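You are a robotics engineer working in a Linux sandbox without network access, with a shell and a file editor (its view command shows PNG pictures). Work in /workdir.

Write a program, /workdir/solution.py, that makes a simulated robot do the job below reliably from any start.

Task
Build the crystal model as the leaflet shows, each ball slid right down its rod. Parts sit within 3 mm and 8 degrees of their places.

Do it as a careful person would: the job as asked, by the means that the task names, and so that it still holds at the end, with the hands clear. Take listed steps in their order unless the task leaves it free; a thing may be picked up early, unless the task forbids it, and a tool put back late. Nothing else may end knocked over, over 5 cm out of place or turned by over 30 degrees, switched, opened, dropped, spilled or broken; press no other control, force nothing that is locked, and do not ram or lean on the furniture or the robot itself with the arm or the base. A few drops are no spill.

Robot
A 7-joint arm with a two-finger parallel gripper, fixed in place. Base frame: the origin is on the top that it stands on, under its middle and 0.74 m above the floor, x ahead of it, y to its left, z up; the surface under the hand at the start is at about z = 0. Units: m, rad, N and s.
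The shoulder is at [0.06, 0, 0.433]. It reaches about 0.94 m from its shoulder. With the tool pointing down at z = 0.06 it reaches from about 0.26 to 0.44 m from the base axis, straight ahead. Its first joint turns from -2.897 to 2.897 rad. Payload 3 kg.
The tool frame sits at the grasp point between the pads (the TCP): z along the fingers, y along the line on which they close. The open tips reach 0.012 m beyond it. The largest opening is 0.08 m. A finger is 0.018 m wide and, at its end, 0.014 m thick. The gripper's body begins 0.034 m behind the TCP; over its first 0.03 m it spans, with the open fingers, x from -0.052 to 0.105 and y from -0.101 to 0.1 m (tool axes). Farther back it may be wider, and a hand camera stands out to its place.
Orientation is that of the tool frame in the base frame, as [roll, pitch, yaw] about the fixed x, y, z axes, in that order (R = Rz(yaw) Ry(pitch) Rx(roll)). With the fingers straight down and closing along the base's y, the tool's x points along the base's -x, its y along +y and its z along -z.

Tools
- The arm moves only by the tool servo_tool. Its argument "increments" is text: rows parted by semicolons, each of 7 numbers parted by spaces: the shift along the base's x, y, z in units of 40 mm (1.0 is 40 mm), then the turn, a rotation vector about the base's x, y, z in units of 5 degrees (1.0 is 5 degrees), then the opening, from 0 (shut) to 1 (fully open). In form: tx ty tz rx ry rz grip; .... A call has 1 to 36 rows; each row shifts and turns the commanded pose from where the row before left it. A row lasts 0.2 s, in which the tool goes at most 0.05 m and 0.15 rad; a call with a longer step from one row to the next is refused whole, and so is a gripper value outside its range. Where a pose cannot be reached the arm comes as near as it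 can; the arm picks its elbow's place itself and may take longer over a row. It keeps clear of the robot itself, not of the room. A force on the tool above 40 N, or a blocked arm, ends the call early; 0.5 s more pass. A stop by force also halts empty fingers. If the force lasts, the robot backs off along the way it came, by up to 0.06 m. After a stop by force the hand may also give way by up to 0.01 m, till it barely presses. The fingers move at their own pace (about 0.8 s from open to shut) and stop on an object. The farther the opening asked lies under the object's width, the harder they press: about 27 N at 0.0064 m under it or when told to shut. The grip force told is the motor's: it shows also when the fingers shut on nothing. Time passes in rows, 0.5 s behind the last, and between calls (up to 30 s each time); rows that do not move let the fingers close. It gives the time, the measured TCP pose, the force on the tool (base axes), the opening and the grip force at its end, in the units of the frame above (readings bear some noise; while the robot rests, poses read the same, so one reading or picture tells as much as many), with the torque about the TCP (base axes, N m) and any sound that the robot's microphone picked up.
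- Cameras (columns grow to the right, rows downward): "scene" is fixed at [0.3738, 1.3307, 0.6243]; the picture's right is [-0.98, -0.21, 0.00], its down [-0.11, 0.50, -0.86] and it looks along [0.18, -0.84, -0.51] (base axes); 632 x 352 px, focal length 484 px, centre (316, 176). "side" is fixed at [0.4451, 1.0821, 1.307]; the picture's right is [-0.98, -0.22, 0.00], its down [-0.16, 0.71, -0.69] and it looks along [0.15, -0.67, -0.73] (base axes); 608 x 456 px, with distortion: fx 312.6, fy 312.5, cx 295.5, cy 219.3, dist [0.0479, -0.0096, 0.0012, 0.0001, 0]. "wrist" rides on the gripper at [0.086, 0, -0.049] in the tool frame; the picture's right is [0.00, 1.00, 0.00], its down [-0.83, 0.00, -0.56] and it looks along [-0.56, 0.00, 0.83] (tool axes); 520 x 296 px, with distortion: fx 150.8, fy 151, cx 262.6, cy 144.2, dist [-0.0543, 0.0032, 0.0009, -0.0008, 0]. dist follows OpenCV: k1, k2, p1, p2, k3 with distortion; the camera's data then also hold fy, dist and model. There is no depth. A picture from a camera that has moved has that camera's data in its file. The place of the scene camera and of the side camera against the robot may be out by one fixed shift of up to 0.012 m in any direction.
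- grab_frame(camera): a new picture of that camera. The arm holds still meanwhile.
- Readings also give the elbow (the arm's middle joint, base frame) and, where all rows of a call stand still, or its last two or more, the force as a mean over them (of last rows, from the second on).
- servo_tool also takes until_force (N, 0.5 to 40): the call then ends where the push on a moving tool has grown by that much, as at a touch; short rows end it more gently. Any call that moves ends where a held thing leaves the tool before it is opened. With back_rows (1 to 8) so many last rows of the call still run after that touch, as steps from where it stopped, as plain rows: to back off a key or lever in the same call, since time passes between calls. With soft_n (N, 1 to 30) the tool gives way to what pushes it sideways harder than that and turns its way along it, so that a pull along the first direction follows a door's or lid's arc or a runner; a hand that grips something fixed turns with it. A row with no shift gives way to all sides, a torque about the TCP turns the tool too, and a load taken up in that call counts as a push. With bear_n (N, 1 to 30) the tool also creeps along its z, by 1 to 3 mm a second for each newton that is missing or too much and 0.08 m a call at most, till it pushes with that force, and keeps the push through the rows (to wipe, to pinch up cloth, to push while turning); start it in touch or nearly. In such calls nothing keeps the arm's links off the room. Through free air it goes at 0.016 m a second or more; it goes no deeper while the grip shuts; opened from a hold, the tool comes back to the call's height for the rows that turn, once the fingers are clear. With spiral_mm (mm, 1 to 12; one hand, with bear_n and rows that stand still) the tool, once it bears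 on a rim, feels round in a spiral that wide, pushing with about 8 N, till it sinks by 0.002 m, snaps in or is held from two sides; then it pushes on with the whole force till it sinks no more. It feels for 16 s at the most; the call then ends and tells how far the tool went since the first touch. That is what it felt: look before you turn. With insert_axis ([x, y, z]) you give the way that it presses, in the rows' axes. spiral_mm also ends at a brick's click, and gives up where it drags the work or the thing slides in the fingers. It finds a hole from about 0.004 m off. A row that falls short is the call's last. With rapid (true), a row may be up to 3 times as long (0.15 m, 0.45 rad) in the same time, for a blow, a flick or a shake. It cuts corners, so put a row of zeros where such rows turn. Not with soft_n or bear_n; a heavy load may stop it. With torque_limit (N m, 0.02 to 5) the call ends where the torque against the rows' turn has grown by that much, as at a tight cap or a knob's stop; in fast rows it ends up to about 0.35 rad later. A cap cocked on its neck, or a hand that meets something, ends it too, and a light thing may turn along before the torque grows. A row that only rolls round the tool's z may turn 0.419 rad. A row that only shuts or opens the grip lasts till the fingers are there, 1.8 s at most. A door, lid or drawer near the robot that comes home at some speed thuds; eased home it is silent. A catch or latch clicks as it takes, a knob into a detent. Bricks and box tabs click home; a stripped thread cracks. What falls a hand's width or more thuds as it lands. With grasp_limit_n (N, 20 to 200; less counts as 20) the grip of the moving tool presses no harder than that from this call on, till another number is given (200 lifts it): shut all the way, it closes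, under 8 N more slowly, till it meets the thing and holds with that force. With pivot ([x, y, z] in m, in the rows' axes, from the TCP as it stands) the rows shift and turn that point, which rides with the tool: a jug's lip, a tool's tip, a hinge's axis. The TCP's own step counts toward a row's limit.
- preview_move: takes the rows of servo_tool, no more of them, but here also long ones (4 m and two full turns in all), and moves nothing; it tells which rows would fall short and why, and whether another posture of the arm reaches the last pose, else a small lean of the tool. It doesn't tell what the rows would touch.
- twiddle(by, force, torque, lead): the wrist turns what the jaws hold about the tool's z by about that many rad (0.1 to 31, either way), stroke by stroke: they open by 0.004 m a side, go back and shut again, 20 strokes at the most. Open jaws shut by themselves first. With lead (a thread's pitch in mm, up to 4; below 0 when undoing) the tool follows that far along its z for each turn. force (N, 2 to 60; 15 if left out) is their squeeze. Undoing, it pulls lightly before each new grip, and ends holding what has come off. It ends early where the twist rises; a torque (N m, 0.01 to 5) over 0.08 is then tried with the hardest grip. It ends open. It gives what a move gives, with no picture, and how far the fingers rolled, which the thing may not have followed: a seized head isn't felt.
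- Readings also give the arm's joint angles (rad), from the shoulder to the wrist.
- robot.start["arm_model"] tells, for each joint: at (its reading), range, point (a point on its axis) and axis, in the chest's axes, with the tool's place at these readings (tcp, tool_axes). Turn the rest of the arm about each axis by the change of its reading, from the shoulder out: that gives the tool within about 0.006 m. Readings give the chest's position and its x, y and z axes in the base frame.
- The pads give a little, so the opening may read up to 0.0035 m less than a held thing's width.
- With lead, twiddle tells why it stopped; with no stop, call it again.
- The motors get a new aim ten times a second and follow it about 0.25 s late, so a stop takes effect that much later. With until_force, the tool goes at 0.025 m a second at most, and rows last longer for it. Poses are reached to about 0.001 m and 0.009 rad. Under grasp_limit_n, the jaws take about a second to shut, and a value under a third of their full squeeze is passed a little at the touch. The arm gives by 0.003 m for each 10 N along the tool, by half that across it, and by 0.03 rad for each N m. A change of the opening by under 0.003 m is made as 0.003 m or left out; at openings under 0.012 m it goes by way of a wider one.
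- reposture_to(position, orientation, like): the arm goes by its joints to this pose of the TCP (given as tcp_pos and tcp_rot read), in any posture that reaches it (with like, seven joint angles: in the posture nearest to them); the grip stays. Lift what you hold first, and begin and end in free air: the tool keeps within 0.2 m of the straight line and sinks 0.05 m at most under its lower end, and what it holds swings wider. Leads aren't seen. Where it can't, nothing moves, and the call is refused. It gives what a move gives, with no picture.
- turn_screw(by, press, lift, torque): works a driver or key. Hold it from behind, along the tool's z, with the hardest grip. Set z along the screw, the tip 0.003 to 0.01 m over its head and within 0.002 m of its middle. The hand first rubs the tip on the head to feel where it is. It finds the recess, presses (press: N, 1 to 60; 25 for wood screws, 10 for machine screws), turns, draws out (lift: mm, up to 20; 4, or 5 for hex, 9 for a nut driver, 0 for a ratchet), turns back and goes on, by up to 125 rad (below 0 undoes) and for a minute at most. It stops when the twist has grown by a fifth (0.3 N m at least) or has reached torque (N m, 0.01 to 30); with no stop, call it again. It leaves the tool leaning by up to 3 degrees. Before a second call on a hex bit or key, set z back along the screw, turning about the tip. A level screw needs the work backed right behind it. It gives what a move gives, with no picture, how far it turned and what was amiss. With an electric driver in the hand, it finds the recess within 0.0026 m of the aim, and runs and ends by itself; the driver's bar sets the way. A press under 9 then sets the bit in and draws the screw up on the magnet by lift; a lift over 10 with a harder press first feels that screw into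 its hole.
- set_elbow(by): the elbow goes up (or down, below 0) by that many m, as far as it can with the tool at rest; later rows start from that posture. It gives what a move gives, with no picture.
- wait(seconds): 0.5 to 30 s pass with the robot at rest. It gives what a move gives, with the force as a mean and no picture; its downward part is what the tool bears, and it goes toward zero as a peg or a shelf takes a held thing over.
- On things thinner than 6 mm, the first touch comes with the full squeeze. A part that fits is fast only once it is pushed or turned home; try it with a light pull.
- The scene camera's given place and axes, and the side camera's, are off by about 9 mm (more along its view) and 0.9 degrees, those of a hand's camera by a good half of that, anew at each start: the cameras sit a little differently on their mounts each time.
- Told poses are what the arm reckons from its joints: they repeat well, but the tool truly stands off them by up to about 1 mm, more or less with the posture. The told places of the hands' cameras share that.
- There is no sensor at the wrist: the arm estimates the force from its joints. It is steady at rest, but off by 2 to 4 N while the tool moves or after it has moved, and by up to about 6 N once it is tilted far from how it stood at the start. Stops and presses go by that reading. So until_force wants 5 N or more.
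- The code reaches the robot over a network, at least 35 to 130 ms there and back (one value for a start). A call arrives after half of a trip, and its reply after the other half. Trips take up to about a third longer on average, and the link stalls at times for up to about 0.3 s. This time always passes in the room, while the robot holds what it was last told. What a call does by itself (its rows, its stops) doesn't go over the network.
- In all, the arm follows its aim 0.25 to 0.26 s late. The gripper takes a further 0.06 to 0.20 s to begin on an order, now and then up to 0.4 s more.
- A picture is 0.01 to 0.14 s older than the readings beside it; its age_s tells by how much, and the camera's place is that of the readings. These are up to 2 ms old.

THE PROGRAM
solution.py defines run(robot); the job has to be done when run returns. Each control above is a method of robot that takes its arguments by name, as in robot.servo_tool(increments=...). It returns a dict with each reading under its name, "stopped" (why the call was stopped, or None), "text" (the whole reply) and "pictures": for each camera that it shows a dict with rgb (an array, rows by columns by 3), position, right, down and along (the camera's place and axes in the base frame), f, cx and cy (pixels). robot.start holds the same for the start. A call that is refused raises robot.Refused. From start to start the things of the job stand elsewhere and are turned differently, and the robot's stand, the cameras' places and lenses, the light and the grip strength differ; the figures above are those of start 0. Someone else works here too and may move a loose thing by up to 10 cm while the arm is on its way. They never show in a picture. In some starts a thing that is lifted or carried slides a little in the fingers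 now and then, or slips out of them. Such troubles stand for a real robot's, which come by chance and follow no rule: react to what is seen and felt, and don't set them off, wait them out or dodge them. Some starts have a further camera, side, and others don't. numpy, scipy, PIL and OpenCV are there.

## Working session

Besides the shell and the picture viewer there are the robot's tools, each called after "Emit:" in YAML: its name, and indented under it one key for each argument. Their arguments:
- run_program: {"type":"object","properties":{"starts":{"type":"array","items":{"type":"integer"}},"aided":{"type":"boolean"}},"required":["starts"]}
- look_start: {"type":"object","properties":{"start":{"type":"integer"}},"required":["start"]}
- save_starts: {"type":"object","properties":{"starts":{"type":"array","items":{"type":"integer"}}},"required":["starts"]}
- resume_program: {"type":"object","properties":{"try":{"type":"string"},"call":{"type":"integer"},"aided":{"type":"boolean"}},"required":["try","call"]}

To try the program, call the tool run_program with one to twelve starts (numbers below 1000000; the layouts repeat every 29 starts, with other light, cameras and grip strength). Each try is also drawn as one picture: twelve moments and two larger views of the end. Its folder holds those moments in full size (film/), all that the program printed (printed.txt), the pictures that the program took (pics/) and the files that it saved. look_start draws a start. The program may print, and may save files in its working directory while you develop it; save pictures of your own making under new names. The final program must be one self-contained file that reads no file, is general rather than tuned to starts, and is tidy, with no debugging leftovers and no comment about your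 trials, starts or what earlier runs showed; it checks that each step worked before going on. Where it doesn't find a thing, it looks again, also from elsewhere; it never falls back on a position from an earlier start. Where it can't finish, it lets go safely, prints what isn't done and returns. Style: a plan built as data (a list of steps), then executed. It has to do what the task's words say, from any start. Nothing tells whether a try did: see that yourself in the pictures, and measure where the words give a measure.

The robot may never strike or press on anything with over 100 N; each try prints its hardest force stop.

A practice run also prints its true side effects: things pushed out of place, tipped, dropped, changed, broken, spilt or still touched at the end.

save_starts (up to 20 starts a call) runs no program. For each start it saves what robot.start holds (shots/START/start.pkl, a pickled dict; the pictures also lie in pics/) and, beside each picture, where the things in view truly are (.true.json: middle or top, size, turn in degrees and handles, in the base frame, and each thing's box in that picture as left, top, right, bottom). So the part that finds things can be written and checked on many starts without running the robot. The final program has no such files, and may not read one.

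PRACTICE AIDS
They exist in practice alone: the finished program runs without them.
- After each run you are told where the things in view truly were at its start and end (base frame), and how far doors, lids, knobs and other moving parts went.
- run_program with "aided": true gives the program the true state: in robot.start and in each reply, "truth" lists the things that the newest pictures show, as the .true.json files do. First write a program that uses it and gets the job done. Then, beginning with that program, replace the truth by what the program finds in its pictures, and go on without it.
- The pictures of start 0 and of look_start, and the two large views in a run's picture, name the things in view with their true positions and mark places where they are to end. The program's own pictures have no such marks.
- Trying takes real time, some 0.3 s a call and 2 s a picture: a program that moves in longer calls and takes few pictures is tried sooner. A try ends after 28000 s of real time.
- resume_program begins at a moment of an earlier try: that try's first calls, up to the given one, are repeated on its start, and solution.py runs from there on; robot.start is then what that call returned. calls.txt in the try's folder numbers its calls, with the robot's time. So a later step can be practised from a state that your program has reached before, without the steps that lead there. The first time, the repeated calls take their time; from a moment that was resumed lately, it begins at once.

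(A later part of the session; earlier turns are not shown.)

```bash
cd /workdir && cat src/c_kin.py src/d_arm.py src/e_parts.py
```

```text
# ---------------------------------------------------------------- the arm's geometry

SHOULDER = np.array([0.06, 0.0, 0.433])
UPPER_ARM, FOREARM, WRIST_OFFSET, HAND_LENGTH = 0.3266, 0.3928, 0.088, 0.2068
UPPER_ARM_BEND, FOREARM_BEND = 0.2554, 0.2116
ROLL_RANGE = (-3.45, 1.9)


def tool_axes(yaw, tilt):
    """Tool frames with the camera's side toward `yaw` and the fingers leaning that way by `tilt`."""
    yaw, tilt = np.broadcast_arrays(yaw, tilt)
    level, sin, cos = heading(yaw), np.sin(tilt)[..., None], np.cos(tilt)[..., None]
    x, z = level * cos + UP * sin, level * sin - UP * cos
    return np.stack([x, np.cross(z, x), z], -1)


def bearing(point):
    return np.arctan2(point[..., 1] - SHOULDER[1], point[..., 0] - SHOULDER[0])


def reach_of(point):
    return length((point - SHOULDER) * LEVEL)


def in_reach(point):
    return (reach_of(point) > 0.42) & (reach_of(point) < 0.96)


def polar(reach, angle, height):
    return SHOULDER * LEVEL + reach * heading(angle) + height * UP


@dataclass
class Posture:
    """The elbow-up postures for tool poses; `ease` is below zero where a joint runs out."""
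    joints: np.ndarray
    elbow: np.ndarray
    wrist: np.ndarray
    ease: np.ndarray


def posture_for(place, axes):
    x, z = axes[..., 0], axes[..., 2]
    flange = place - HAND_LENGTH * z
    out = unit(np.cross(np.cross(UP, heading(bearing(flange))), -z))
    for _ in range(8):
        wrist = flange - WRIST_OFFSET * out
        swing, span = bearing(wrist), length(wrist - SHOULDER)
        held = np.minimum(span, UPPER_ARM + FOREARM - 1e-6)
        line = np.arctan2(reach_of(wrist), wrist[..., 2] - SHOULDER[2])
        upper = line - np.arccos(np.clip((UPPER_ARM ** 2 + held ** 2 - FOREARM ** 2) / (2 * UPPER_ARM * held), -1, 1))
        lower = line + np.arccos(np.clip((FOREARM ** 2 + held ** 2 - UPPER_ARM ** 2) / (2 * FOREARM * held), -1, 1))
        lower = lower + FOREARM_BEND
        along = heading(swing) * np.sin(lower)[..., None] + UP * np.cos(lower)[..., None]
        out = unit(out + 2 * unit(along - dot(along, z)[..., None] * z + 1e-9))
    hinge, level = np.cross(out, z), np.cross(UP, heading(swing))
    twist = np.arctan2(dot(np.cross(level, hinge), along), dot(level, hinge))
    bend = angle_between(along, z)
    roll = np.arctan2(dot(np.cross(-out, x), z), dot(-out, x))
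    roll = np.where(roll > 2.35, roll - 2 * np.pi, roll)
    joints = np.stack([swing, upper - UPPER_ARM_BEND, 0 * swing, lower - upper + UPPER_ARM_BEND, twist, bend, roll], -1)
    elbow = SHOULDER + UPPER_ARM * (heading(swing) * np.sin(upper)[..., None] + UP * np.cos(upper)[..., None])
    ease = np.min([(0.718 - span) / 0.018, (bend - 0.1) / 0.15, (1.7 - np.abs(twist)) / 0.4,
                   (roll - ROLL_RANGE[0]) / 0.1, (ROLL_RANGE[1] - roll) / 0.1], axis=0)
    return Posture(joints, elbow, wrist, ease)


# ---------------------------------------------------------------- moving

FULL_OPENING = 0.08


class Arm:
    """Moves the tool and keeps the newest readings. `aim` is the pose that the motors were last told."""

    def __init__(self, robot):
        self.robot = robot
        self.opening = FULL_OPENING
        self.read(robot.start)
        self.aim = self.place, self.axes

    def read(self, reply):
        self.reply = reply
        self.place, self.axes = tool_pose(reply)
        self.force = np.array(reply["contact_force"], float)
        self.width = float(reply["gripper_width"])
        if "ound" in reply.get("text", "").split("\n")[-1] or reply.get("sound"): note("   SOUND", reply.get("sound"), reply["text"][-150:])  # DBG
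        if reply["stopped"]:
            self.aim = self.place, self.axes
        return not reply["stopped"]

    def rows(self, steps, **limits):
        grip = self.opening / FULL_OPENING
        rows = [" ".join(f"{v:.5f}" for v in (*shift / 0.04, *np.degrees(spin) / 5, grip)) for shift, spin in steps]
        return all(self.read(self.robot.servo_tool(increments=";".join(rows[k:k + 36]), **limits))
                   for k in range(0, len(rows), 36))

    def line(self, place, axes=None, speed=0.15, rest=0, **limits):
        """Goes straight to a pose; False where a force stopped it."""
        axes = self.aim[1] if axes is None else axes
        shift, spin = place - self.aim[0], Rotation.from_matrix(axes @ self.aim[1].T).as_rotvec()
        count = int(max(1, np.ceil(length(shift) / (0.2 * speed)), np.ceil(length(spin) / 0.1)))
        self.aim = place, axes
        return self.rows([(shift / count, spin / count)] * count + [(np.zeros(3), np.zeros(3))] * rest, **limits)

    def swing(self, place, axes):
        """Goes by the joints to a pose, elbow up. Only for high places in free air."""
        self.aim = place, axes
        return self.read(self.robot.reposture_to(
            position=place.tolist(), orientation=Rotation.from_matrix(axes).as_euler("xyz").tolist(),
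            like=posture_for(place, axes).joints.tolist()))

    def grip(self, opening):
        self.opening = min(opening, FULL_OPENING)
        return self.rows([(np.zeros(3), np.zeros(3))])

    def rest(self, seconds=0.5):
        return self.read(self.robot.wait(seconds=seconds))


# ---------------------------------------------------------------- parts in several pictures

@dataclass(eq=False)
class Part:
    """`axis` runs along the bore toward the upper end; it is None while unknown."""
    kind: Kind
    centre: np.ndarray
    axis: np.ndarray

    @property
    def upright(self):
        return self.axis is not None and self.axis[2] > np.cos(np.radians(20))

    @property
    def mouth(self):
        return self.centre - self.kind.below * self.axis

    def moved(self, place, axes):
        """This part, given in a frame at (place, axes), in the outer frame."""
        return Part(self.kind, place + axes @ self.centre, None if self.axis is None else axes @ self.axis)

    def within(self, place, axes):
        return self.moved(-place @ axes, axes.T)

    def blobs(self):
        """Spheres (x, y, z, radius) that make up the part."""
        blobs = [[*self.centre, self.kind.radius]]
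        if self.kind.stemmed and self.axis is not None:
            for along in np.linspace(-self.kind.below + 0.003, self.kind.above - 0.003, 14):
                blobs.append([*(self.centre + along * self.axis), STEM_RADIUS + 0.001])
        return np.array(blobs)


def triangulate(sightings):
    """The centre that fits the sightings' directions and sizes best."""
    matrix, target = np.zeros((3, 3)), np.zeros(3)
    for seen in sightings:
        along = np.outer(seen.ray, seen.ray)
        weight = (np.eye(3) - along + along * seen.angle ** 2) * (seen.support * seen.angle) ** 2
        matrix, target = matrix + weight, target + weight @ seen.centre
    return np.linalg.solve(matrix, target)


def group_sightings(sightings, tolerance):
    """Sorts sightings into groups that show the same ball from different places."""
    def backing(point, colour):
        miss = length(np.cross(point - eyes, rays))
        near = [k for k in np.argsort(-miss) if miss[k] < tolerance and free[k] and sightings[k].colour == colour]
        return list({id(sightings[k].view): k for k in near}.values())

    eyes, rays = np.array([s.view.place for s in sightings]), np.array([s.ray for s in sightings])
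    seeds = [(k, s.at_height(z)) for k, s in enumerate(sightings)
             for z in ((0.019, 0.046) if s.colour == "blue" else (0.019,))]
    free, groups = np.ones(len(sightings), bool), []
    while free.any():
        group = max((backing(point, sightings[k].colour) for k, point in seeds if free[k]),
                    key=lambda members: sum(sightings[k].support for k in members))
        if len(group) < 2:
            break
        group = max(group, backing(triangulate([sightings[k] for k in group]), sightings[group[0]].colour), key=len)
        free[group] = False
        groups.append([sightings[k] for k in group])
    return groups


def locate_balls(views, sightings):
    """Colours and centres of the balls on the bench that several views agree on, the surest first."""
    guesses = [(group[0].colour, triangulate(group)) for group in group_sightings(sightings, 0.006)]
    guesses += [(seen.colour, seen.centre) for seen in sightings if seen.colour == "blue"]
    found = []
    for colour, centre in guesses:
        if any(length(centre - other) < 0.015 for _, _, other in found):
            continue
        for tolerance in (0.012, 0.004):
            group = [seen for seen in (sight(view, centre, colour) for view in views)
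                     if seen and seen.miss(centre) < tolerance and abs(length(centre - seen.view.place) / seen.distance - 1) < 0.15]
            centre = triangulate(group) if group else centre
        support = sum(seen.support for seen in group)
        if support > 1.3 and 0.006 < centre[2] < 0.06:
            found.append((support, colour, centre))
    note("   support", [(c[0], round(float(s), 1)) for s, c, _ in found])  # DBG
    return [ball[1:] for ball in sorted(found, key=lambda ball: -ball[0])]


def calibrate(mount, sightings):
    """Finds the error of the camera's mount from plain colour balls seen from several poses."""
    sightings = [s for s in sightings if s.support > 0.6 and s.colour != "blue"]
    for tolerance in (0.02, 0.008):
        groups = [g for g in group_sightings(sightings, tolerance) if len(g) > 2]
        if len(groups) < 4:
            return False
        seen = [s for g in groups for s in g]
        ball = np.array([k for k, g in enumerate(groups) for _ in g])
        places, axes = np.array([s.view.told_place for s in seen]), np.array([s.view.told_axes for s in seen])
        first, second = across(np.array([s.axis for s in seen]))
        angles, radii = np.array([s.angle for s in seen]), np.array([RADIUS[s.colour] for s in seen])
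        on_tray = np.array([TRAY_TOP + (RED if g[0].colour == "red" else GREEN).below for g in groups])

        def misfit(x):
            centres = x[6:].reshape(-1, 3)
            c = (np.einsum("nij,ni->nj", axes, centres[ball] - places) - x[:3]) @ turn(x[3:6])
            pixels = np.array([dot(unit(c), first), dot(unit(c), second), radii / length(c) - np.sin(angles)])
            return np.concatenate([pixels.ravel() * seen[0].view.f / 0.2, (centres[:, 2] - on_tray) / 0.0008,
                                   x[:6] / np.repeat([0.02, 0.05], 3)])

        x = np.concatenate([mount.error] + [triangulate(g) for g in groups])
        for loss in ("soft_l1", "cauchy"):
            x = least_squares(misfit, x, loss=loss, x_scale="jac", max_nfev=60).x
        mount.error = x[:6]
    return True


def directions(about, spread, step):
    """Directions within `spread` of `about`, some `step` apart."""
    count = int(4 * np.pi / step ** 2 * (1 - np.cos(spread)) / 2) + 1
    k = np.arange(count)
    z = 1 - (1 - np.cos(spread)) * k / count
    a, b = across(about)
    around = k[:, None] * np.pi * (3 - 5 ** 0.5)
    return z[:, None] * about + np.sqrt(1 - z * z)[:, None] * (np.cos(around) * a + np.sin(around) * b)


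def mouth_match(view, kind, centre, axes):
    """How well the picture shows the bore's mouth, if it lay along each of these axes; NaN where hidden."""
    def ring(image, radius, sunk=0.0):
        return view.sample(image, (mouth - sunk * axes)[:, None] + radius * around)

    mouth, around = centre + kind.above * axes, circle(axes, 16)
    if kind.stemmed:
        outline = np.abs(ring(view.shade, STEM_RADIUS + 0.0006) - ring(view.shade, STEM_RADIUS - 0.0006))
        hollow = ring(view.shade, 0.005) - ring(view.shade, 0.002, sunk=0.0007)
        match = np.minimum(outline, 0.3) + 0.6 * np.clip(hollow, -0.3, 0.3)
    else:
        blur = max(0.001, length(view.place - centre) / view.f)
        match = np.clip(ring(view.chroma, COUNTERSINK + blur) - ring(view.chroma, COUNTERSINK - blur), -1, 1)
    facing = dot(unit(view.place - mouth), axes) > 0.2 + (not kind.stemmed) * 50 * length(view.place - centre) / view.f
    return np.where(facing & view.frames(mouth), match.mean(1), np.nan)


def stem_cover(views, colour, centre, axes, blobs=()):
    """For a stem along each of these axes: the share of what it would hide of the ball that is indeed hidden."""
    radius, channel = RADIUS[colour], ("red", "green", "blue").index(colour)
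    root = radius * axes[:, None] + 0.0025 * circle(axes, 4)
    points = np.concatenate([root + rise * axes[:, None] for rise in (0.002, 0.005, 0.008)], 1)
    hiding, hidden = 4, 0
    for view in views:
        toward = unit(view.place - centre)
        within = 0.95 * radius - 1.5 * length(view.place - centre) / view.f
        before = (points @ toward > 0) & (length(np.cross(points, toward)) < within)
        before[before] = view.shows(centre + points[before], blobs)
        light = view.sample(view.light, centre + points)
        grey = light.sum(-1) > 1.9 * light[..., channel]
        hiding, hidden = hiding + before.sum(1), hidden + (before & grey).sum(1)
    return hidden / hiding


def nearest_views(views, centre, blobs=()):
    return sorted((view for view in views if view.shows(centre, blobs)), key=lambda v: length(v.place - centre))[:6]


def standing_stem(colour, centre, views):
    """The stemmed part that stands upright with its ball here, or None."""
    if colour == "blue" and centre[2] > 0.035:
        return Part(BLUE, centre, UP)
    if colour == "green" and stem_cover(nearest_views(views, centre), colour, centre, UP[None])[0] > 0.6:
        return Part(LONG_GREEN, centre, UP)
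    return None


def identify(colour, centre, views, blobs=()):
    """Tells which kind of part a ball belongs to, and how its bore lies."""
    kind, axes = {"red": RED, "green": GREEN, "blue": BLUE}[colour], directions(UP, np.radians(115), 0.08)
    views = nearest_views(views, centre, blobs)
    if not views:
        return Part(kind, centre, None)
    match = np.array([mouth_match(view, kind, centre, sign * axes) for view in views for sign in (1, -1)])
    hole = np.nansum(match, 0) / (np.isfinite(match).sum(0) + 1)
    axis = axes[np.argmax(hole)] * np.sign(axes[np.argmax(hole), 2])
    note("   id", colour, centre, len(views), "hole", hole.max(), hole[:12].max(), np.degrees(np.arccos(axis[2])))  # DBG
    upright = hole.max() > 0.2 and axis[2] > np.cos(np.radians(15))
    if kind is BLUE or kind is GREEN and not (upright and hole.max() > 0.4):
        stem = stem_cover(views, colour, centre, axes, blobs)
        note("   st", colour, centre, len(views), "stem", stem[0], stem.max(), np.degrees(np.arccos(axes[np.argmax(stem), 2])))  # DBG
        if kind is BLUE or stem.max() > 0.6:
            axis = UP if stem[0] > stem.max() - 0.1 else axes[np.argmax(stem)]
            return Part(BLUE if kind is BLUE else LONG_GREEN, centre, axis)
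    return Part(kind, centre, UP if upright else axis if hole.max() > 0.2 else None)


def examine(view, held):
    """Measures anew a part that is in the hand (tool frame); None where its ball isn't seen."""
    kind = held.kind
    pivots = (0, 0.15, -0.15, 0.3, -0.3, 0.5, -0.5, 0.7, -0.7, 0.9, -0.9) if kind.stemmed else (0,)
    for pivot in pivots:
        guess = held.moved(np.zeros(3), turn([0, pivot, 0])).moved(view.tool_place, view.tool_axes)
        for reach in (3.0, 8.0):
            seen = sight(view, guess.centre, kind.colour, reach)
            if seen and length(seen.centre - guess.centre) < 0.016:
                axis = None if guess.axis is None else bore_axis(view, kind, seen.centre, guess.axis)
                return Part(kind, seen.centre, axis).within(view.tool_place, view.tool_axes)
    return None


def bore_axis(view, kind, centre, about):
    """The bore's direction in a close view: `about`, unless the mouth is clearly seen elsewhere."""
    if kind.stemmed:
        axes = turn(np.arange(-0.25, 0.25, 0.0002 / kind.above)[:, None] * view.tool_axes[:, 1]) @ about
    else:
        axes = directions(about, 0.8, 0.025)
    match = np.nan_to_num(mouth_match(view, kind, centre, axes))
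    if match.max() < 0.28:
        note("   no mouth", match.max())  # DBG
        return about
    near = length(axes - axes[np.argmax(match)]) * kind.above < 0.003
    axis = unit(np.maximum(match - 0.8 * match.max(), 0) * near @ axes)
    note("     mouth", match.max(), np.degrees((axis - about) @ view.tool_axes)[:2].round(1))  # DBG
    return axis if length(axis - about) > max(0.025, 0.0007 / kind.below) else about
```

```bash
cd /workdir && cat src/f_base.py src/g_scene.py src/h_plan.py
```

```text
# ---------------------------------------------------------------- the bench from above

class Chart:
    """A square grid on the bench round a middle point."""
    CELL, COUNT = 0.004, 320

    def __init__(self, middle):
        self.corner = middle * LEVEL - self.CELL * self.COUNT / 2 * LEVEL
        x, y = np.meshgrid(np.arange(self.COUNT), np.arange(self.COUNT), indexing="ij")
        self.points = self.corner + self.CELL * np.stack([x, y, 0 * x], -1)

    def at(self, layer, points):
        cells = (points - self.corner)[..., :2] / self.CELL
        values = ndimage.map_coordinates(layer, cells.reshape(-1, 2).T, order=1, mode="nearest")
        return values.reshape(points.shape[:-1])

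    def colours(self, views, height):
        """Log brightness, redness and blueness of the plane at this height, and where it was seen."""
        points, layers = self.points + height * UP, []
        for view in views:
            rgb = np.log(view.sample(view.rgb, points) + 3)
            layer = np.stack([rgb[..., 1], rgb[..., 0] - rgb[..., 1], rgb[..., 2] - rgb[..., 1]], -1)
            seen = view.shows(points) & (unit(view.place - points)[..., 2] > 0.55)
            usual = seen & (np.abs(reach_of(points) - 0.72) < 0.16) & (length(points - view.place) < 0.55)
            if usual.sum() > 500:
                bright = layer[usual][layer[usual][:, 0] > np.percentile(layer[usual][:, 0], 30)]
                layers.append(np.where(seen[..., None], layer - np.median(bright, 0), np.inf))
        layers = np.sort(layers, 0)
        count = np.isfinite(layers).sum(0, keepdims=True)
        low, high = (np.take_along_axis(layers, np.maximum(k, 0), 0)[0] for k in ((count - 1) // 2, count // 2))
        return np.where(count[0] > 0, (low + high) / 2, 0).astype(np.float32), count[0, ..., 0] > 0

    def rectangles(self, layer, half, wanted):
        """The best places (score, middle, yaw) of rectangles in which the layer is higher than round about."""
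        size = int((length(half) + 0.025) / self.CELL)
        local = self.CELL * np.stack(np.meshgrid(*2 * [np.arange(-size, size + 1)], indexing="ij"), -1)
        yaws, scores = np.arange(0, np.pi / 2 if half[0] == half[1] else np.pi, np.radians(3)), []
        for yaw in yaws:
            x, y = np.moveaxis(local @ turn(yaw * UP)[:2, :2], -1, 0)
            sides = []
            for out, along, (far, wide) in ((x, y, half), (-x, y, half), (y, x, half[::-1]), (-y, x, half[::-1])):
                kernel = (far - out) * np.exp(-((out - far) / 0.008) ** 2) * (np.abs(along) < wide)
                inner, outer = np.maximum(kernel, 0), np.maximum(-kernel, 0)
                sides.append(cv2.filter2D(layer, -1, inner / inner.sum() - outer / outer.sum()))
            scores.append(0.5 * np.min(sides, 0) + 0.5 * np.mean(sides, 0))
        scores, found = np.array(scores) * (np.abs(reach_of(self.points) - 0.69) < 0.18), []
        for _ in range(wanted):
            k, i, j = np.unravel_index(np.argmax(scores), scores.shape)
            found.append((scores[k, i, j], self.points[i, j], yaws[k]))
            scores[:, length(self.points - self.points[i, j]) < 2 * half[1]] = 0
        return found


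# ---------------------------------------------------------------- the model's base

def plate_marks(view, place, axes, blobs, reach):
    """Points on the plate's outline: (point, way across the edge, offset seen that way, weight)."""
    out = np.repeat(heading(np.arange(4) * np.pi / 2), 20, 0) @ axes.T
    along = np.cross(axes[:, 2], out)
    points = place + PLATE_HALF * out + np.tile(np.linspace(-0.078, 0.078, 20), 4)[:, None] * along
    points = points + axes[:, 2] * np.where(dot(view.place - points, out) < 0, PLATE_TOP, PLATE_FOOT)[:, None]
    way = unit(np.cross(along, points - view.place))
    way *= np.sign(dot(way, out))[:, None]
    pixel = length(points - view.place) / view.f
    steps = np.arange(-reach - 2, reach + 2.1, 0.25)
    line = points[:, None] + (pixel[:, None] * steps)[..., None] * way[:, None]
    light = np.mean([view.sample(view.light, line + s * along[:, None]).sum(-1) for s in (-0.002, 0, 0.002)], 0)
    rise = np.diff(light, axis=1)
    first = np.argmax(np.diff(np.log(light + 0.01), axis=1), 1)
    rise = rise * (np.abs(np.arange(rise.shape[1]) - first[:, None] - 1) < 8)
    strength = rise.max(1) / (np.take_along_axis(light, first[:, None], 1)[:, 0] + 0.01)
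    good = view.shows(points, blobs) & view.frames(line).all(1) & (strength > 0.06)
    offset = peak(rise, steps[:-1] + 0.125) * pixel
    return points[good], way[good], offset[good], 1 / (0.35 * pixel[good])


def rod_marks(view, place, axes, bare_from, blobs, reach):
    """Points on the middle lines of the rods where these are bare, in the form of plate_marks."""
    local = np.array([[*tip[:2], z] for tip, low in zip(TIPS, bare_from)
                      for z in np.arange(tip[2] - 0.006, low + 0.004, -0.005)])
    points = place + local @ axes.T
    way = np.cross(axes[:, 2], unit(points - view.place))
    slant, way = length(way), unit(way)
    pixel = length(points - view.place) / view.f
    steps = np.arange(-reach - 1, reach + 1.1, 0.25)
    half = np.maximum(ROD_RADIUS, 1.1 * pixel)[:, None]
    edges = []
    for side in (-half, half):
        line = points[:, None] + (side + pixel[:, None] * steps)[..., None] * way[:, None]
        light = np.mean([view.sample(view.light, line + s * axes[:, 2]) for s in (-0.002, 0, 0.002)], 0)
        edges.append(length(np.diff(light, axis=1)) / (length(light).mean(1, keepdims=True) + 0.02))
    both = np.sqrt(edges[0] * edges[1])
    good = view.shows(points, blobs) & (slant > 0.25) & (both.max(1) > 0.035)
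    offset = peak(both, steps[:-1] + 0.125, span=5) * pixel
    return points[good], way[good], offset[good], 1 / (0.4 * pixel[good])


def fit_base(views, place, axes, bare_from, blobs):
    """The base's pose refined on its edges and rods, and the share of the marks that agree with it."""
    for reach in (6.0, 3.0, 1.5, 1.5):
        marks = [plate_marks(view, place, axes, b, reach) for view, b in zip(views, blobs)]
        if reach < 4:
            marks += [rod_marks(view, place, axes, bare_from, b, min(reach, 2.0)) for view, b in zip(views, blobs)]
        points, way, offset, weight = (np.concatenate(column) for column in zip(*marks))
        if len(points) < 20:
            return place, axes, 0.0
        slopes = np.hstack([way, np.cross(points - place, way)])
        lean = np.cross(axes[:, 2], UP)
        priors, wanted = np.eye(6)[2:5] / np.array([[0.001], [0.0012], [0.0012]]), np.r_[0, 0, -place[2], lean]
        change = np.zeros(6)
        for scale in (3 * reach, 2 * reach, reach, 1.5, 1.5):
            trust = weight / np.hypot(1, (offset - slopes @ change) * weight / scale)
            change = np.linalg.lstsq(np.vstack([slopes * trust[:, None], priors]),
                                     np.r_[offset * trust, priors @ wanted], rcond=None)[0]
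        place, axes = place + change[:3], turn(change[3:]) @ axes
    return place, axes, np.mean(np.abs(offset - slopes @ change) * weight < 1.5)


# ---------------------------------------------------------------- what is on the bench

def columns(blobs, depths=(0.0, 0.025, 0.05)):
    """Spheres drawn out downward, as a hand that comes from above meets them."""
    return np.concatenate([blobs - [0, 0, depth, 0] for depth in depths])


class Scene:
    """The loose parts, the base with what is on its rods, and the heights that the arm has to stay over."""

    def __init__(self):
        self.parts, self.trays = [], []
        self.stacks = [[] for _ in TIPS]
        self.base_place, self.base_axes = None, None
        self.chart = self.relief = self.room = None

    def on_rod(self, rod, step):
        return Part(step.kind, TIPS[rod] * LEVEL + step.height * UP, UP).moved(self.base_place, self.base_axes)

    def tip(self, rod):
        return self.base_place + self.base_axes @ TIPS[rod]

    def part_blobs(self, without=None):
        parts = [part for part in self.parts if part is not without]
        parts += [self.on_rod(rod, step) for rod, stack in enumerate(self.stacks) for step in stack]
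        return np.concatenate([part.blobs() for part in parts] + [np.zeros((0, 4))])

    def obstacles(self, without=None, rod=None):
        """Spheres for all that stands on the bench, but for one part or one rod."""
        rods = [[*(self.tip(k) - depth * UP), ROD_RADIUS] for k in range(len(TIPS)) if k != rod
                for depth in (0.002, 0.009, 0.018, 0.03, 0.045, 0.06, 0.08, 0.1, 0.125, 0.15)]
        pegs = [[*(peg + (PEG_TOP - 0.003) * UP), 0.003] for middle, axes in self.trays for peg in middle + PEGS @ axes.T
                if without is None or length((peg - without.centre) * LEVEL) > 0.012]
        return np.concatenate([columns(self.part_blobs(without), (0.0, 0.025)), np.array(rods + pegs)])

    def refit_base(self, views, held=None):
        """Refines the base's pose where it still stands about there."""
        bare_from = [stack[-1].height + stack[-1].kind.above if stack else low
                     for stack, low in zip(self.stacks, COLLARS)]
        blobs = [np.concatenate([self.part_blobs()] + ([held.moved(v.tool_place, v.tool_axes).blobs()] if held else []))
                 for v in views]
        place, axes, agreement = fit_base(views, self.base_place, self.base_axes, bare_from, blobs)
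        note("   base", (place + axes @ TIPS[0] - self.tip(0)) * 1000, agreement)  # DBG
        if agreement > 0.6:
            self.base_place, self.base_axes = place, axes
        return agreement > 0.6

    def map(self, views, sightings):
        """Finds everything anew from the pictures of a survey. False where the base isn't found."""
        balls = locate_balls(views, sightings)
        centres = [centre for _, centre in balls]
        if self.chart is None:
            self.chart = Chart(np.median(centres, 0))
        colours, seen = self.chart.colours(views, 0.01)
        if not self.find_base(views, colours):
            return False
        found = self.chart.rectangles(np.clip(colours[..., 1] - colours[..., 2], 0, 0.2), TRAY_HALF, 2)
        self.trays = [self.tray(middle, yaw, centres) for score, middle, yaw in found if score > 0.04]
        self.map_bench(colours, seen, centres)
        self.parts, others = [], []
        for colour, centre in balls:
            taken = np.concatenate([self.part_blobs()[:, :3]] + [[other] for _, other in others])
            if self.chart.at(self.relief, centre) < 0.03 and length(taken - centre).min(initial=1) > 0.02:
                stemmed = standing_stem(colour, centre, views)
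                self.parts.append(stemmed) if stemmed else others.append((colour, centre))
        blobs = self.part_blobs()
        self.parts += [identify(colour, centre, views, blobs) for colour, centre in others]
        return True

    def find_base(self, views, colours):
        _, place, yaw = self.chart.rectangles(-np.clip(colours[..., 0], -0.8, 0), np.full(2, PLATE_HALF), 1)[0]
        options = [turn((yaw + k * np.pi / 2) * UP) for k in range(4)]
        before = options[0] if self.base_axes is None else self.base_axes
        self.base_place, self.base_axes = place, max(options, key=lambda axes: axes[:, 0] @ before[:, 0])
        return self.refit_base(sorted(views, key=lambda view: length(view.place - place))[:5])

    @staticmethod
    def tray(middle, yaw, centres):
        """A tray's frame, the way round in which more balls sit on its pegs."""
        def seated(axes):
            return sum(length((middle + PEGS @ axes.T - centre) * LEVEL).min() < 0.008 for centre in centres)

        return middle, max(turn(yaw * UP), turn((yaw + np.pi) * UP), key=seated)

    def map_bench(self, colours, seen, balls):
        """What doesn't look like the bench top, a tray or the base is taken to be tall."""
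        def rectangle(middle, axes, half):
            return (np.abs(((points - middle) @ axes)[..., :2]) < half).all(-1)

        points, (bright, red, blue) = self.chart.points, np.moveaxis(colours, -1, 0)
        bench = seen & (reach_of(points) > 0.45) & (red - blue < 0.045) & (np.abs(blue) < 0.06) & (bright > -0.6)
        bench = ndimage.binary_opening(bench, iterations=2)
        plates = [(self.base_place, self.base_axes, PLATE_HALF, PLATE_TOP)]
        plates += [(middle, axes, TRAY_HALF, TRAY_TOP) for middle, axes in self.trays]
        relief = np.zeros(bench.shape)
        for middle, axes, half, top in plates:
            bench |= rectangle(middle, axes, half + 0.016)
            relief[rectangle(middle, axes, half + 0.004)] = top
        for centre in balls:
            bench |= length((points - centre) * LEVEL) < 0.022
        labels, _ = ndimage.label(bench)
        bench = ndimage.binary_fill_holes(labels == np.argmax(np.bincount(labels[bench])))
        off = ndimage.distance_transform_edt(~bench) * Chart.CELL
        leaflet = np.minimum(1.6 * off, 0.28) * (reach_of(points) < 0.53)
        self.relief = np.max([relief, np.clip(10 * (off - 0.014), 0, 0.165), leaflet], 0)
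        self.room = ndimage.distance_transform_edt(bench & (relief == 0)) * Chart.CELL

    def unchanged(self, view, near):
        """Whether the balls round a point are seen where they were, with none added."""
        known = [part for part in self.parts if length((part.centre - near) * LEVEL) < 0.16]
        for part in known:
            toward = part.centre + 1.2 * part.kind.radius * unit(view.place - part.centre)
            rim = toward + 0.7 * part.kind.radius * circle(unit(view.place - part.centre), 6)
            if view.shows(rim, self.part_blobs(part)).all():
                seen = sight(view, part.centre, part.kind.colour)
                if not seen or seen.miss(part.centre) > 0.004:
                    note("   gone", part.kind.name, part.centre, seen and seen.miss(part.centre))  # DBG
                    return False
        balls = self.part_blobs()[:, :3]
        for seen in find_balls(view, "red") + find_balls(view, "green") + find_balls(view, "blue", 0.046):
            if seen.support > 0.6 and length((seen.centre - near) * LEVEL) < 0.16:
                if self.chart.at(self.relief, seen.centre) < 0.03 and seen.miss(balls).min() > 0.008:
                    note("   new", seen.colour, seen.centre)  # DBG
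                    return False
        return True


# ---------------------------------------------------------------- choosing poses

YAWS = np.radians(np.arange(0, 360, 5))
PICK_TILTS = np.radians(np.arange(0, 41, 5))
TURN_TILTS = np.radians(np.arange(-26, 50, 5))
TRAVEL_HEIGHT = 0.235
COMFORT = 0.008
HOLD_DEPTH = 0.004


def hand_boxes(opening):
    """Rows of (x from, x to, |y| from, |y| to, z from, z to) in the tool frame; the first is a fingertip."""
    gap = opening / 2
    return np.array([[-0.009, 0.009, gap, gap + 0.015, -0.008, 0.012],
                     [-0.0105, 0.0105, gap, gap + 0.021, -0.022, -0.008],
                     [-0.0105, 0.0105, gap, gap + 0.0265, -0.036, -0.022],
                     [-0.022, 0.022, -0.101, 0.101, -0.05, -0.034],
                     [-0.027, 0.027, -0.105, 0.105, -0.07, -0.05],
                     [-0.032, 0.032, -0.105, 0.105, -0.127, -0.07],
                     [-0.052, -0.025, -0.018, 0.018, -0.085, -0.045],
                     [0.08, 0.108, -0.014, 0.014, -0.075, -0.045],
                     [0.03, 0.09, -0.008, 0.008, -0.11, -0.06],
                     [-0.045, 0.045, -0.095, 0.095, -0.16, -0.1]])


def margin(scene, places, axes, opening, obstacles):
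    """How safely the hand can come down to these poses: 1 and more is comfortable, below 0 it touches."""
    shape, places, axes = places.shape[:-1], places.reshape(-1, 3), axes.reshape(-1, 3, 3)
    posture, boxes = posture_for(places, axes), hand_boxes(opening)
    above = posture_for(places * LEVEL + np.maximum(places[:, 2:] + 0.06, TRAVEL_HEIGHT + 0.03) * UP, axes)
    arm = np.stack([places - 0.17 * axes[..., 2], places - HAND_LENGTH * axes[..., 2]]
                   + [posture.wrist + share * (posture.elbow - posture.wrist) for share in (0, 0.15, 0.35, 0.6)], 1)
    obstacles = obstacles[length((obstacles[:, :3] - places.mean(0)) * LEVEL) < 0.3 + np.ptp(places, axis=0).max()]
    local = ((obstacles[:, :3] - places[:, None]) @ axes).astype(np.float32)
    local[..., 1] = np.abs(local[..., 1])
    tall = obstacles[obstacles[:, 2] > 0.07]
    gaps = [(length(arm[:, :, None] - tall[:, :3]) - tall[:, 3] - 0.065).min((1, 2), initial=1.0)]
    for box in boxes.astype(np.float32):
        outside = np.maximum(box[::2] - local, local - box[1::2])
        gaps.append((length(np.maximum(outside, 0)) + np.minimum(outside.max(-1), 0) - obstacles[:, 3]).min(1))
    for k, box in enumerate(boxes):
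        count = int((box[3] - box[2]) / 0.03) + 2
        corners = np.array([[x, sign * y, box[5]] for x in box[:2] for y in np.linspace(*box[2:4], count)
                            for sign in (1, -1)])
        points = places[:, None] + corners @ axes.transpose(0, 2, 1)
        over = (points[..., 2] - scene.chart.at(scene.relief, points)).min(1)
        gaps.append(soften(over * (2.5 if k == 0 else 1)))
    underside = np.concatenate([0.046 * (circle(UP, 8) - UP), [-0.065 * UP]])
    points = arm[:, :, None] + underside
    gaps.append(soften((points[..., 2] - scene.chart.at(scene.relief, points)).min((1, 2))))
    ease = np.minimum(posture.ease, above.ease)
    return np.minimum(np.min(gaps, 0) / COMFORT, np.where(ease > 0, ease, 4 * ease - 1)).reshape(shape)


def soften(gap):
    """The relief is a cautious guess, so a shortfall under it counts for less than a sure touch."""
    return np.where(gap < -0.003, -0.003 + 0.05 * (gap + 0.003), gap)


def tool_place(part, axes):
    """Where the TCP has to be to take the part with these tool axes."""
    hold = part.centre + (part.kind.hold * part.axis if part.kind.stemmed else 0)
    return hold - (0.003 if part.kind.stemmed else HOLD_DEPTH) * axes[..., 2]


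def opening_for(kind):
    return kind.width + (0.014 if kind.stemmed else 0.009)


def insertion(kind):
    """How far a part goes on its rod before the fingers let go."""
    return 0.026 if kind.stemmed else 0.0125


def pick_margins(scene, part, axes):
    return margin(scene, tool_place(part, axes), axes, opening_for(part.kind), scene.obstacles(without=part))


def thread_margins(scene, kind, rod, held_mouth, axes):
    """Margins at the end of threading, for a part whose lower mouth is at `held_mouth` in the tool frame."""
    places = scene.tip(rod) - insertion(kind) * UP - (axes @ held_mouth[..., None])[..., 0]
    return margin(scene, places, axes, opening_for(kind), scene.obstacles(rod=rod))


def choose_pick(scene, parts, rods):
    """The upright part and tool axes that leave most room at the pick and at one of the rods: (margin, part, axes)."""
    kind, axes = parts[0].kind, tool_axes(YAWS[:, None], PICK_TILTS)
    mouths = (-kind.below * UP - tool_place(Part(kind, np.zeros(3), UP), axes))[..., None, :] @ axes
    at_rod = np.max([thread_margins(scene, kind, rod, mouths[..., 0, :], axes) for rod in rods], (0, 1))
    options = []
    for part in parts:
        room = np.minimum(pick_margins(scene, part, axes), at_rod)
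        score = np.minimum(room, 1) + 0.1 * np.minimum(room, 3) - 0.3 * np.abs(PICK_TILTS - np.radians(15))
        best = np.unravel_index(np.argmax(score), score.shape)
        far = 4 * (reach_of(part.centre) - 0.7) * (rods == CENTRE and room[best] > 0.35)
        options.append((score[best] + far, room[best], part, axes[best]))
    return max(options, key=lambda option: option[0])[1:]


def upright_axes(held, yaws):
    """Tool axes, turned about the vertical by `yaws`, with which the held part stands upright."""
    level = tool_axes(0.0, 0.0)
    return turn(yaws[:, None] * UP) @ turn_onto(level @ held.axis, UP) @ level


def choose_rod(scene, held, rods):
    """The rod and tool axes with most room and a good view of the base: (margin, rod, axes)."""
    axes, options = upright_axes(held, YAWS), []
    for rod in rods:
        room = thread_margins(scene, held.kind, rod, held.mouth, axes)
        inward = unit((scene.tip(0) - scene.tip(rod)) * LEVEL)
        score = np.minimum(room, 1) + 0.1 * np.minimum(room, 2) + 0.08 * axes[..., 0] @ inward
        options.append((score.max(), room[np.argmax(score)], rod, axes[np.argmax(score)]))
    return max(options, key=lambda option: option[0])[1:]


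def free_spots(scene, part):
    """Places on the bare bench, well within reach and away from everything else."""
    points, room = scene.chart.points[::8, ::8].reshape(-1, 3), scene.room[::8, ::8].ravel()
    for other in scene.parts:
        if other is not part:
            room = np.minimum(room, length((points - other.centre) * LEVEL) - 0.025)
    score = np.minimum(room, 0.06) - np.maximum(np.abs(reach_of(points) - 0.64) - 0.09, 0)
    score -= 0.02 * length(points - part.centre)
    best = np.argsort(-score)[:20]
    return points[best[score[best] > score.max() - 0.02]]


def set_down_margins(scene, part, held, spots, axes):
    """Margins (spot, axes) for putting a held part on the bench, and the TCP's places for it."""
    axis = axes @ held.axis if held.axis is not None else heading(np.zeros(len(axes)))
    height = np.where(np.abs(axis[:, 2]) > 0.9, part.kind.below, part.kind.radius) + 0.0015
    places = spots[:, None] + height[:, None] * UP - axes @ held.centre
    axes = np.broadcast_to(axes, places.shape + (3,))
    return margin(scene, places, axes, opening_for(part.kind), scene.obstacles(without=part)), places


def choose_carry(scene, part):
    """Tool axes to take a part as it is to a handier spot: (margin, axes, place to set down, axes there)."""
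    spots, yaws = free_spots(scene, part), YAWS[::2]
    axes = tool_axes(yaws[:, None], PICK_TILTS)
    at_pick = np.minimum(pick_margins(scene, part, axes), 1)
    plain = Part(part.kind, HOLD_DEPTH * UP, None)
    onward = np.ones((len(spots), len(yaws)))
    if not part.upright:
        turning = [set_down_margins(scene, part, plain, spots, tool_axes(yaws, tilt))[0] for tilt in TURN_TILTS[[0, -1]]]
        onward = np.minimum(turning[0], turning[1].max())
        onward = np.maximum(onward, np.roll(onward, len(yaws) // 2, 1))
    options = []
    for k in np.argsort(-(at_pick - 0.1 * PICK_TILTS), axis=None)[:12]:
        pick = axes.reshape(-1, 3, 3)[k]
        held, turned = part.within(tool_place(part, pick), pick), turn(yaws[:, None] * UP) @ pick
        room, places = set_down_margins(scene, part, held, spots, turned)
        lie = 0 if part.axis is None else round(np.arctan2(part.axis[1], part.axis[0]) / yaws[1])
        room = np.minimum(np.minimum(room, np.roll(onward, -lie, 1)), at_pick.ravel()[k] + 0.01 * room)
        spot, yaw = np.unravel_index(np.argmax(room), room.shape)
        options.append((room[spot, yaw], pick, places[spot, yaw], turned[yaw]))
    return max(options, key=lambda option: option[0])


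def choose_turn(scene, part):
    """Tool axes to take a lying part and stand it up, in the form of choose_carry."""
    spots, yaws = free_spots(scene, part), YAWS[::2]
    options = [(-np.inf, None, None, None)]
    for yaw in np.arctan2(part.axis[1], part.axis[0]) + np.array([0, np.pi]):
        for tilt, room in zip(TURN_TILTS, pick_margins(scene, part, tool_axes(yaw, TURN_TILTS))):
            pick = tool_axes(yaw, tilt)
            held = part.within(tool_place(part, pick), pick)
            for end in (held.axis, -held.axis):
                wanted = np.arctan2(end[0], -end[2])
                reached = np.clip(wanted, TURN_TILTS[0], TURN_TILTS[-1])
                if room > 0 and abs(wanted - reached) < np.radians(18):
                    turned = tool_axes(yaws, reached)
                    there, places = set_down_margins(scene, part, held, spots, turned)
                    spot, k = np.unravel_index(np.argmax(there), there.shape)
                    score = min(room, there[spot, k], 0.8) - 0.5 * abs(wanted - reached)
                    options.append((score, pick, places[spot, k], turned[k]))
    return max(options, key=lambda option: option[0])
```

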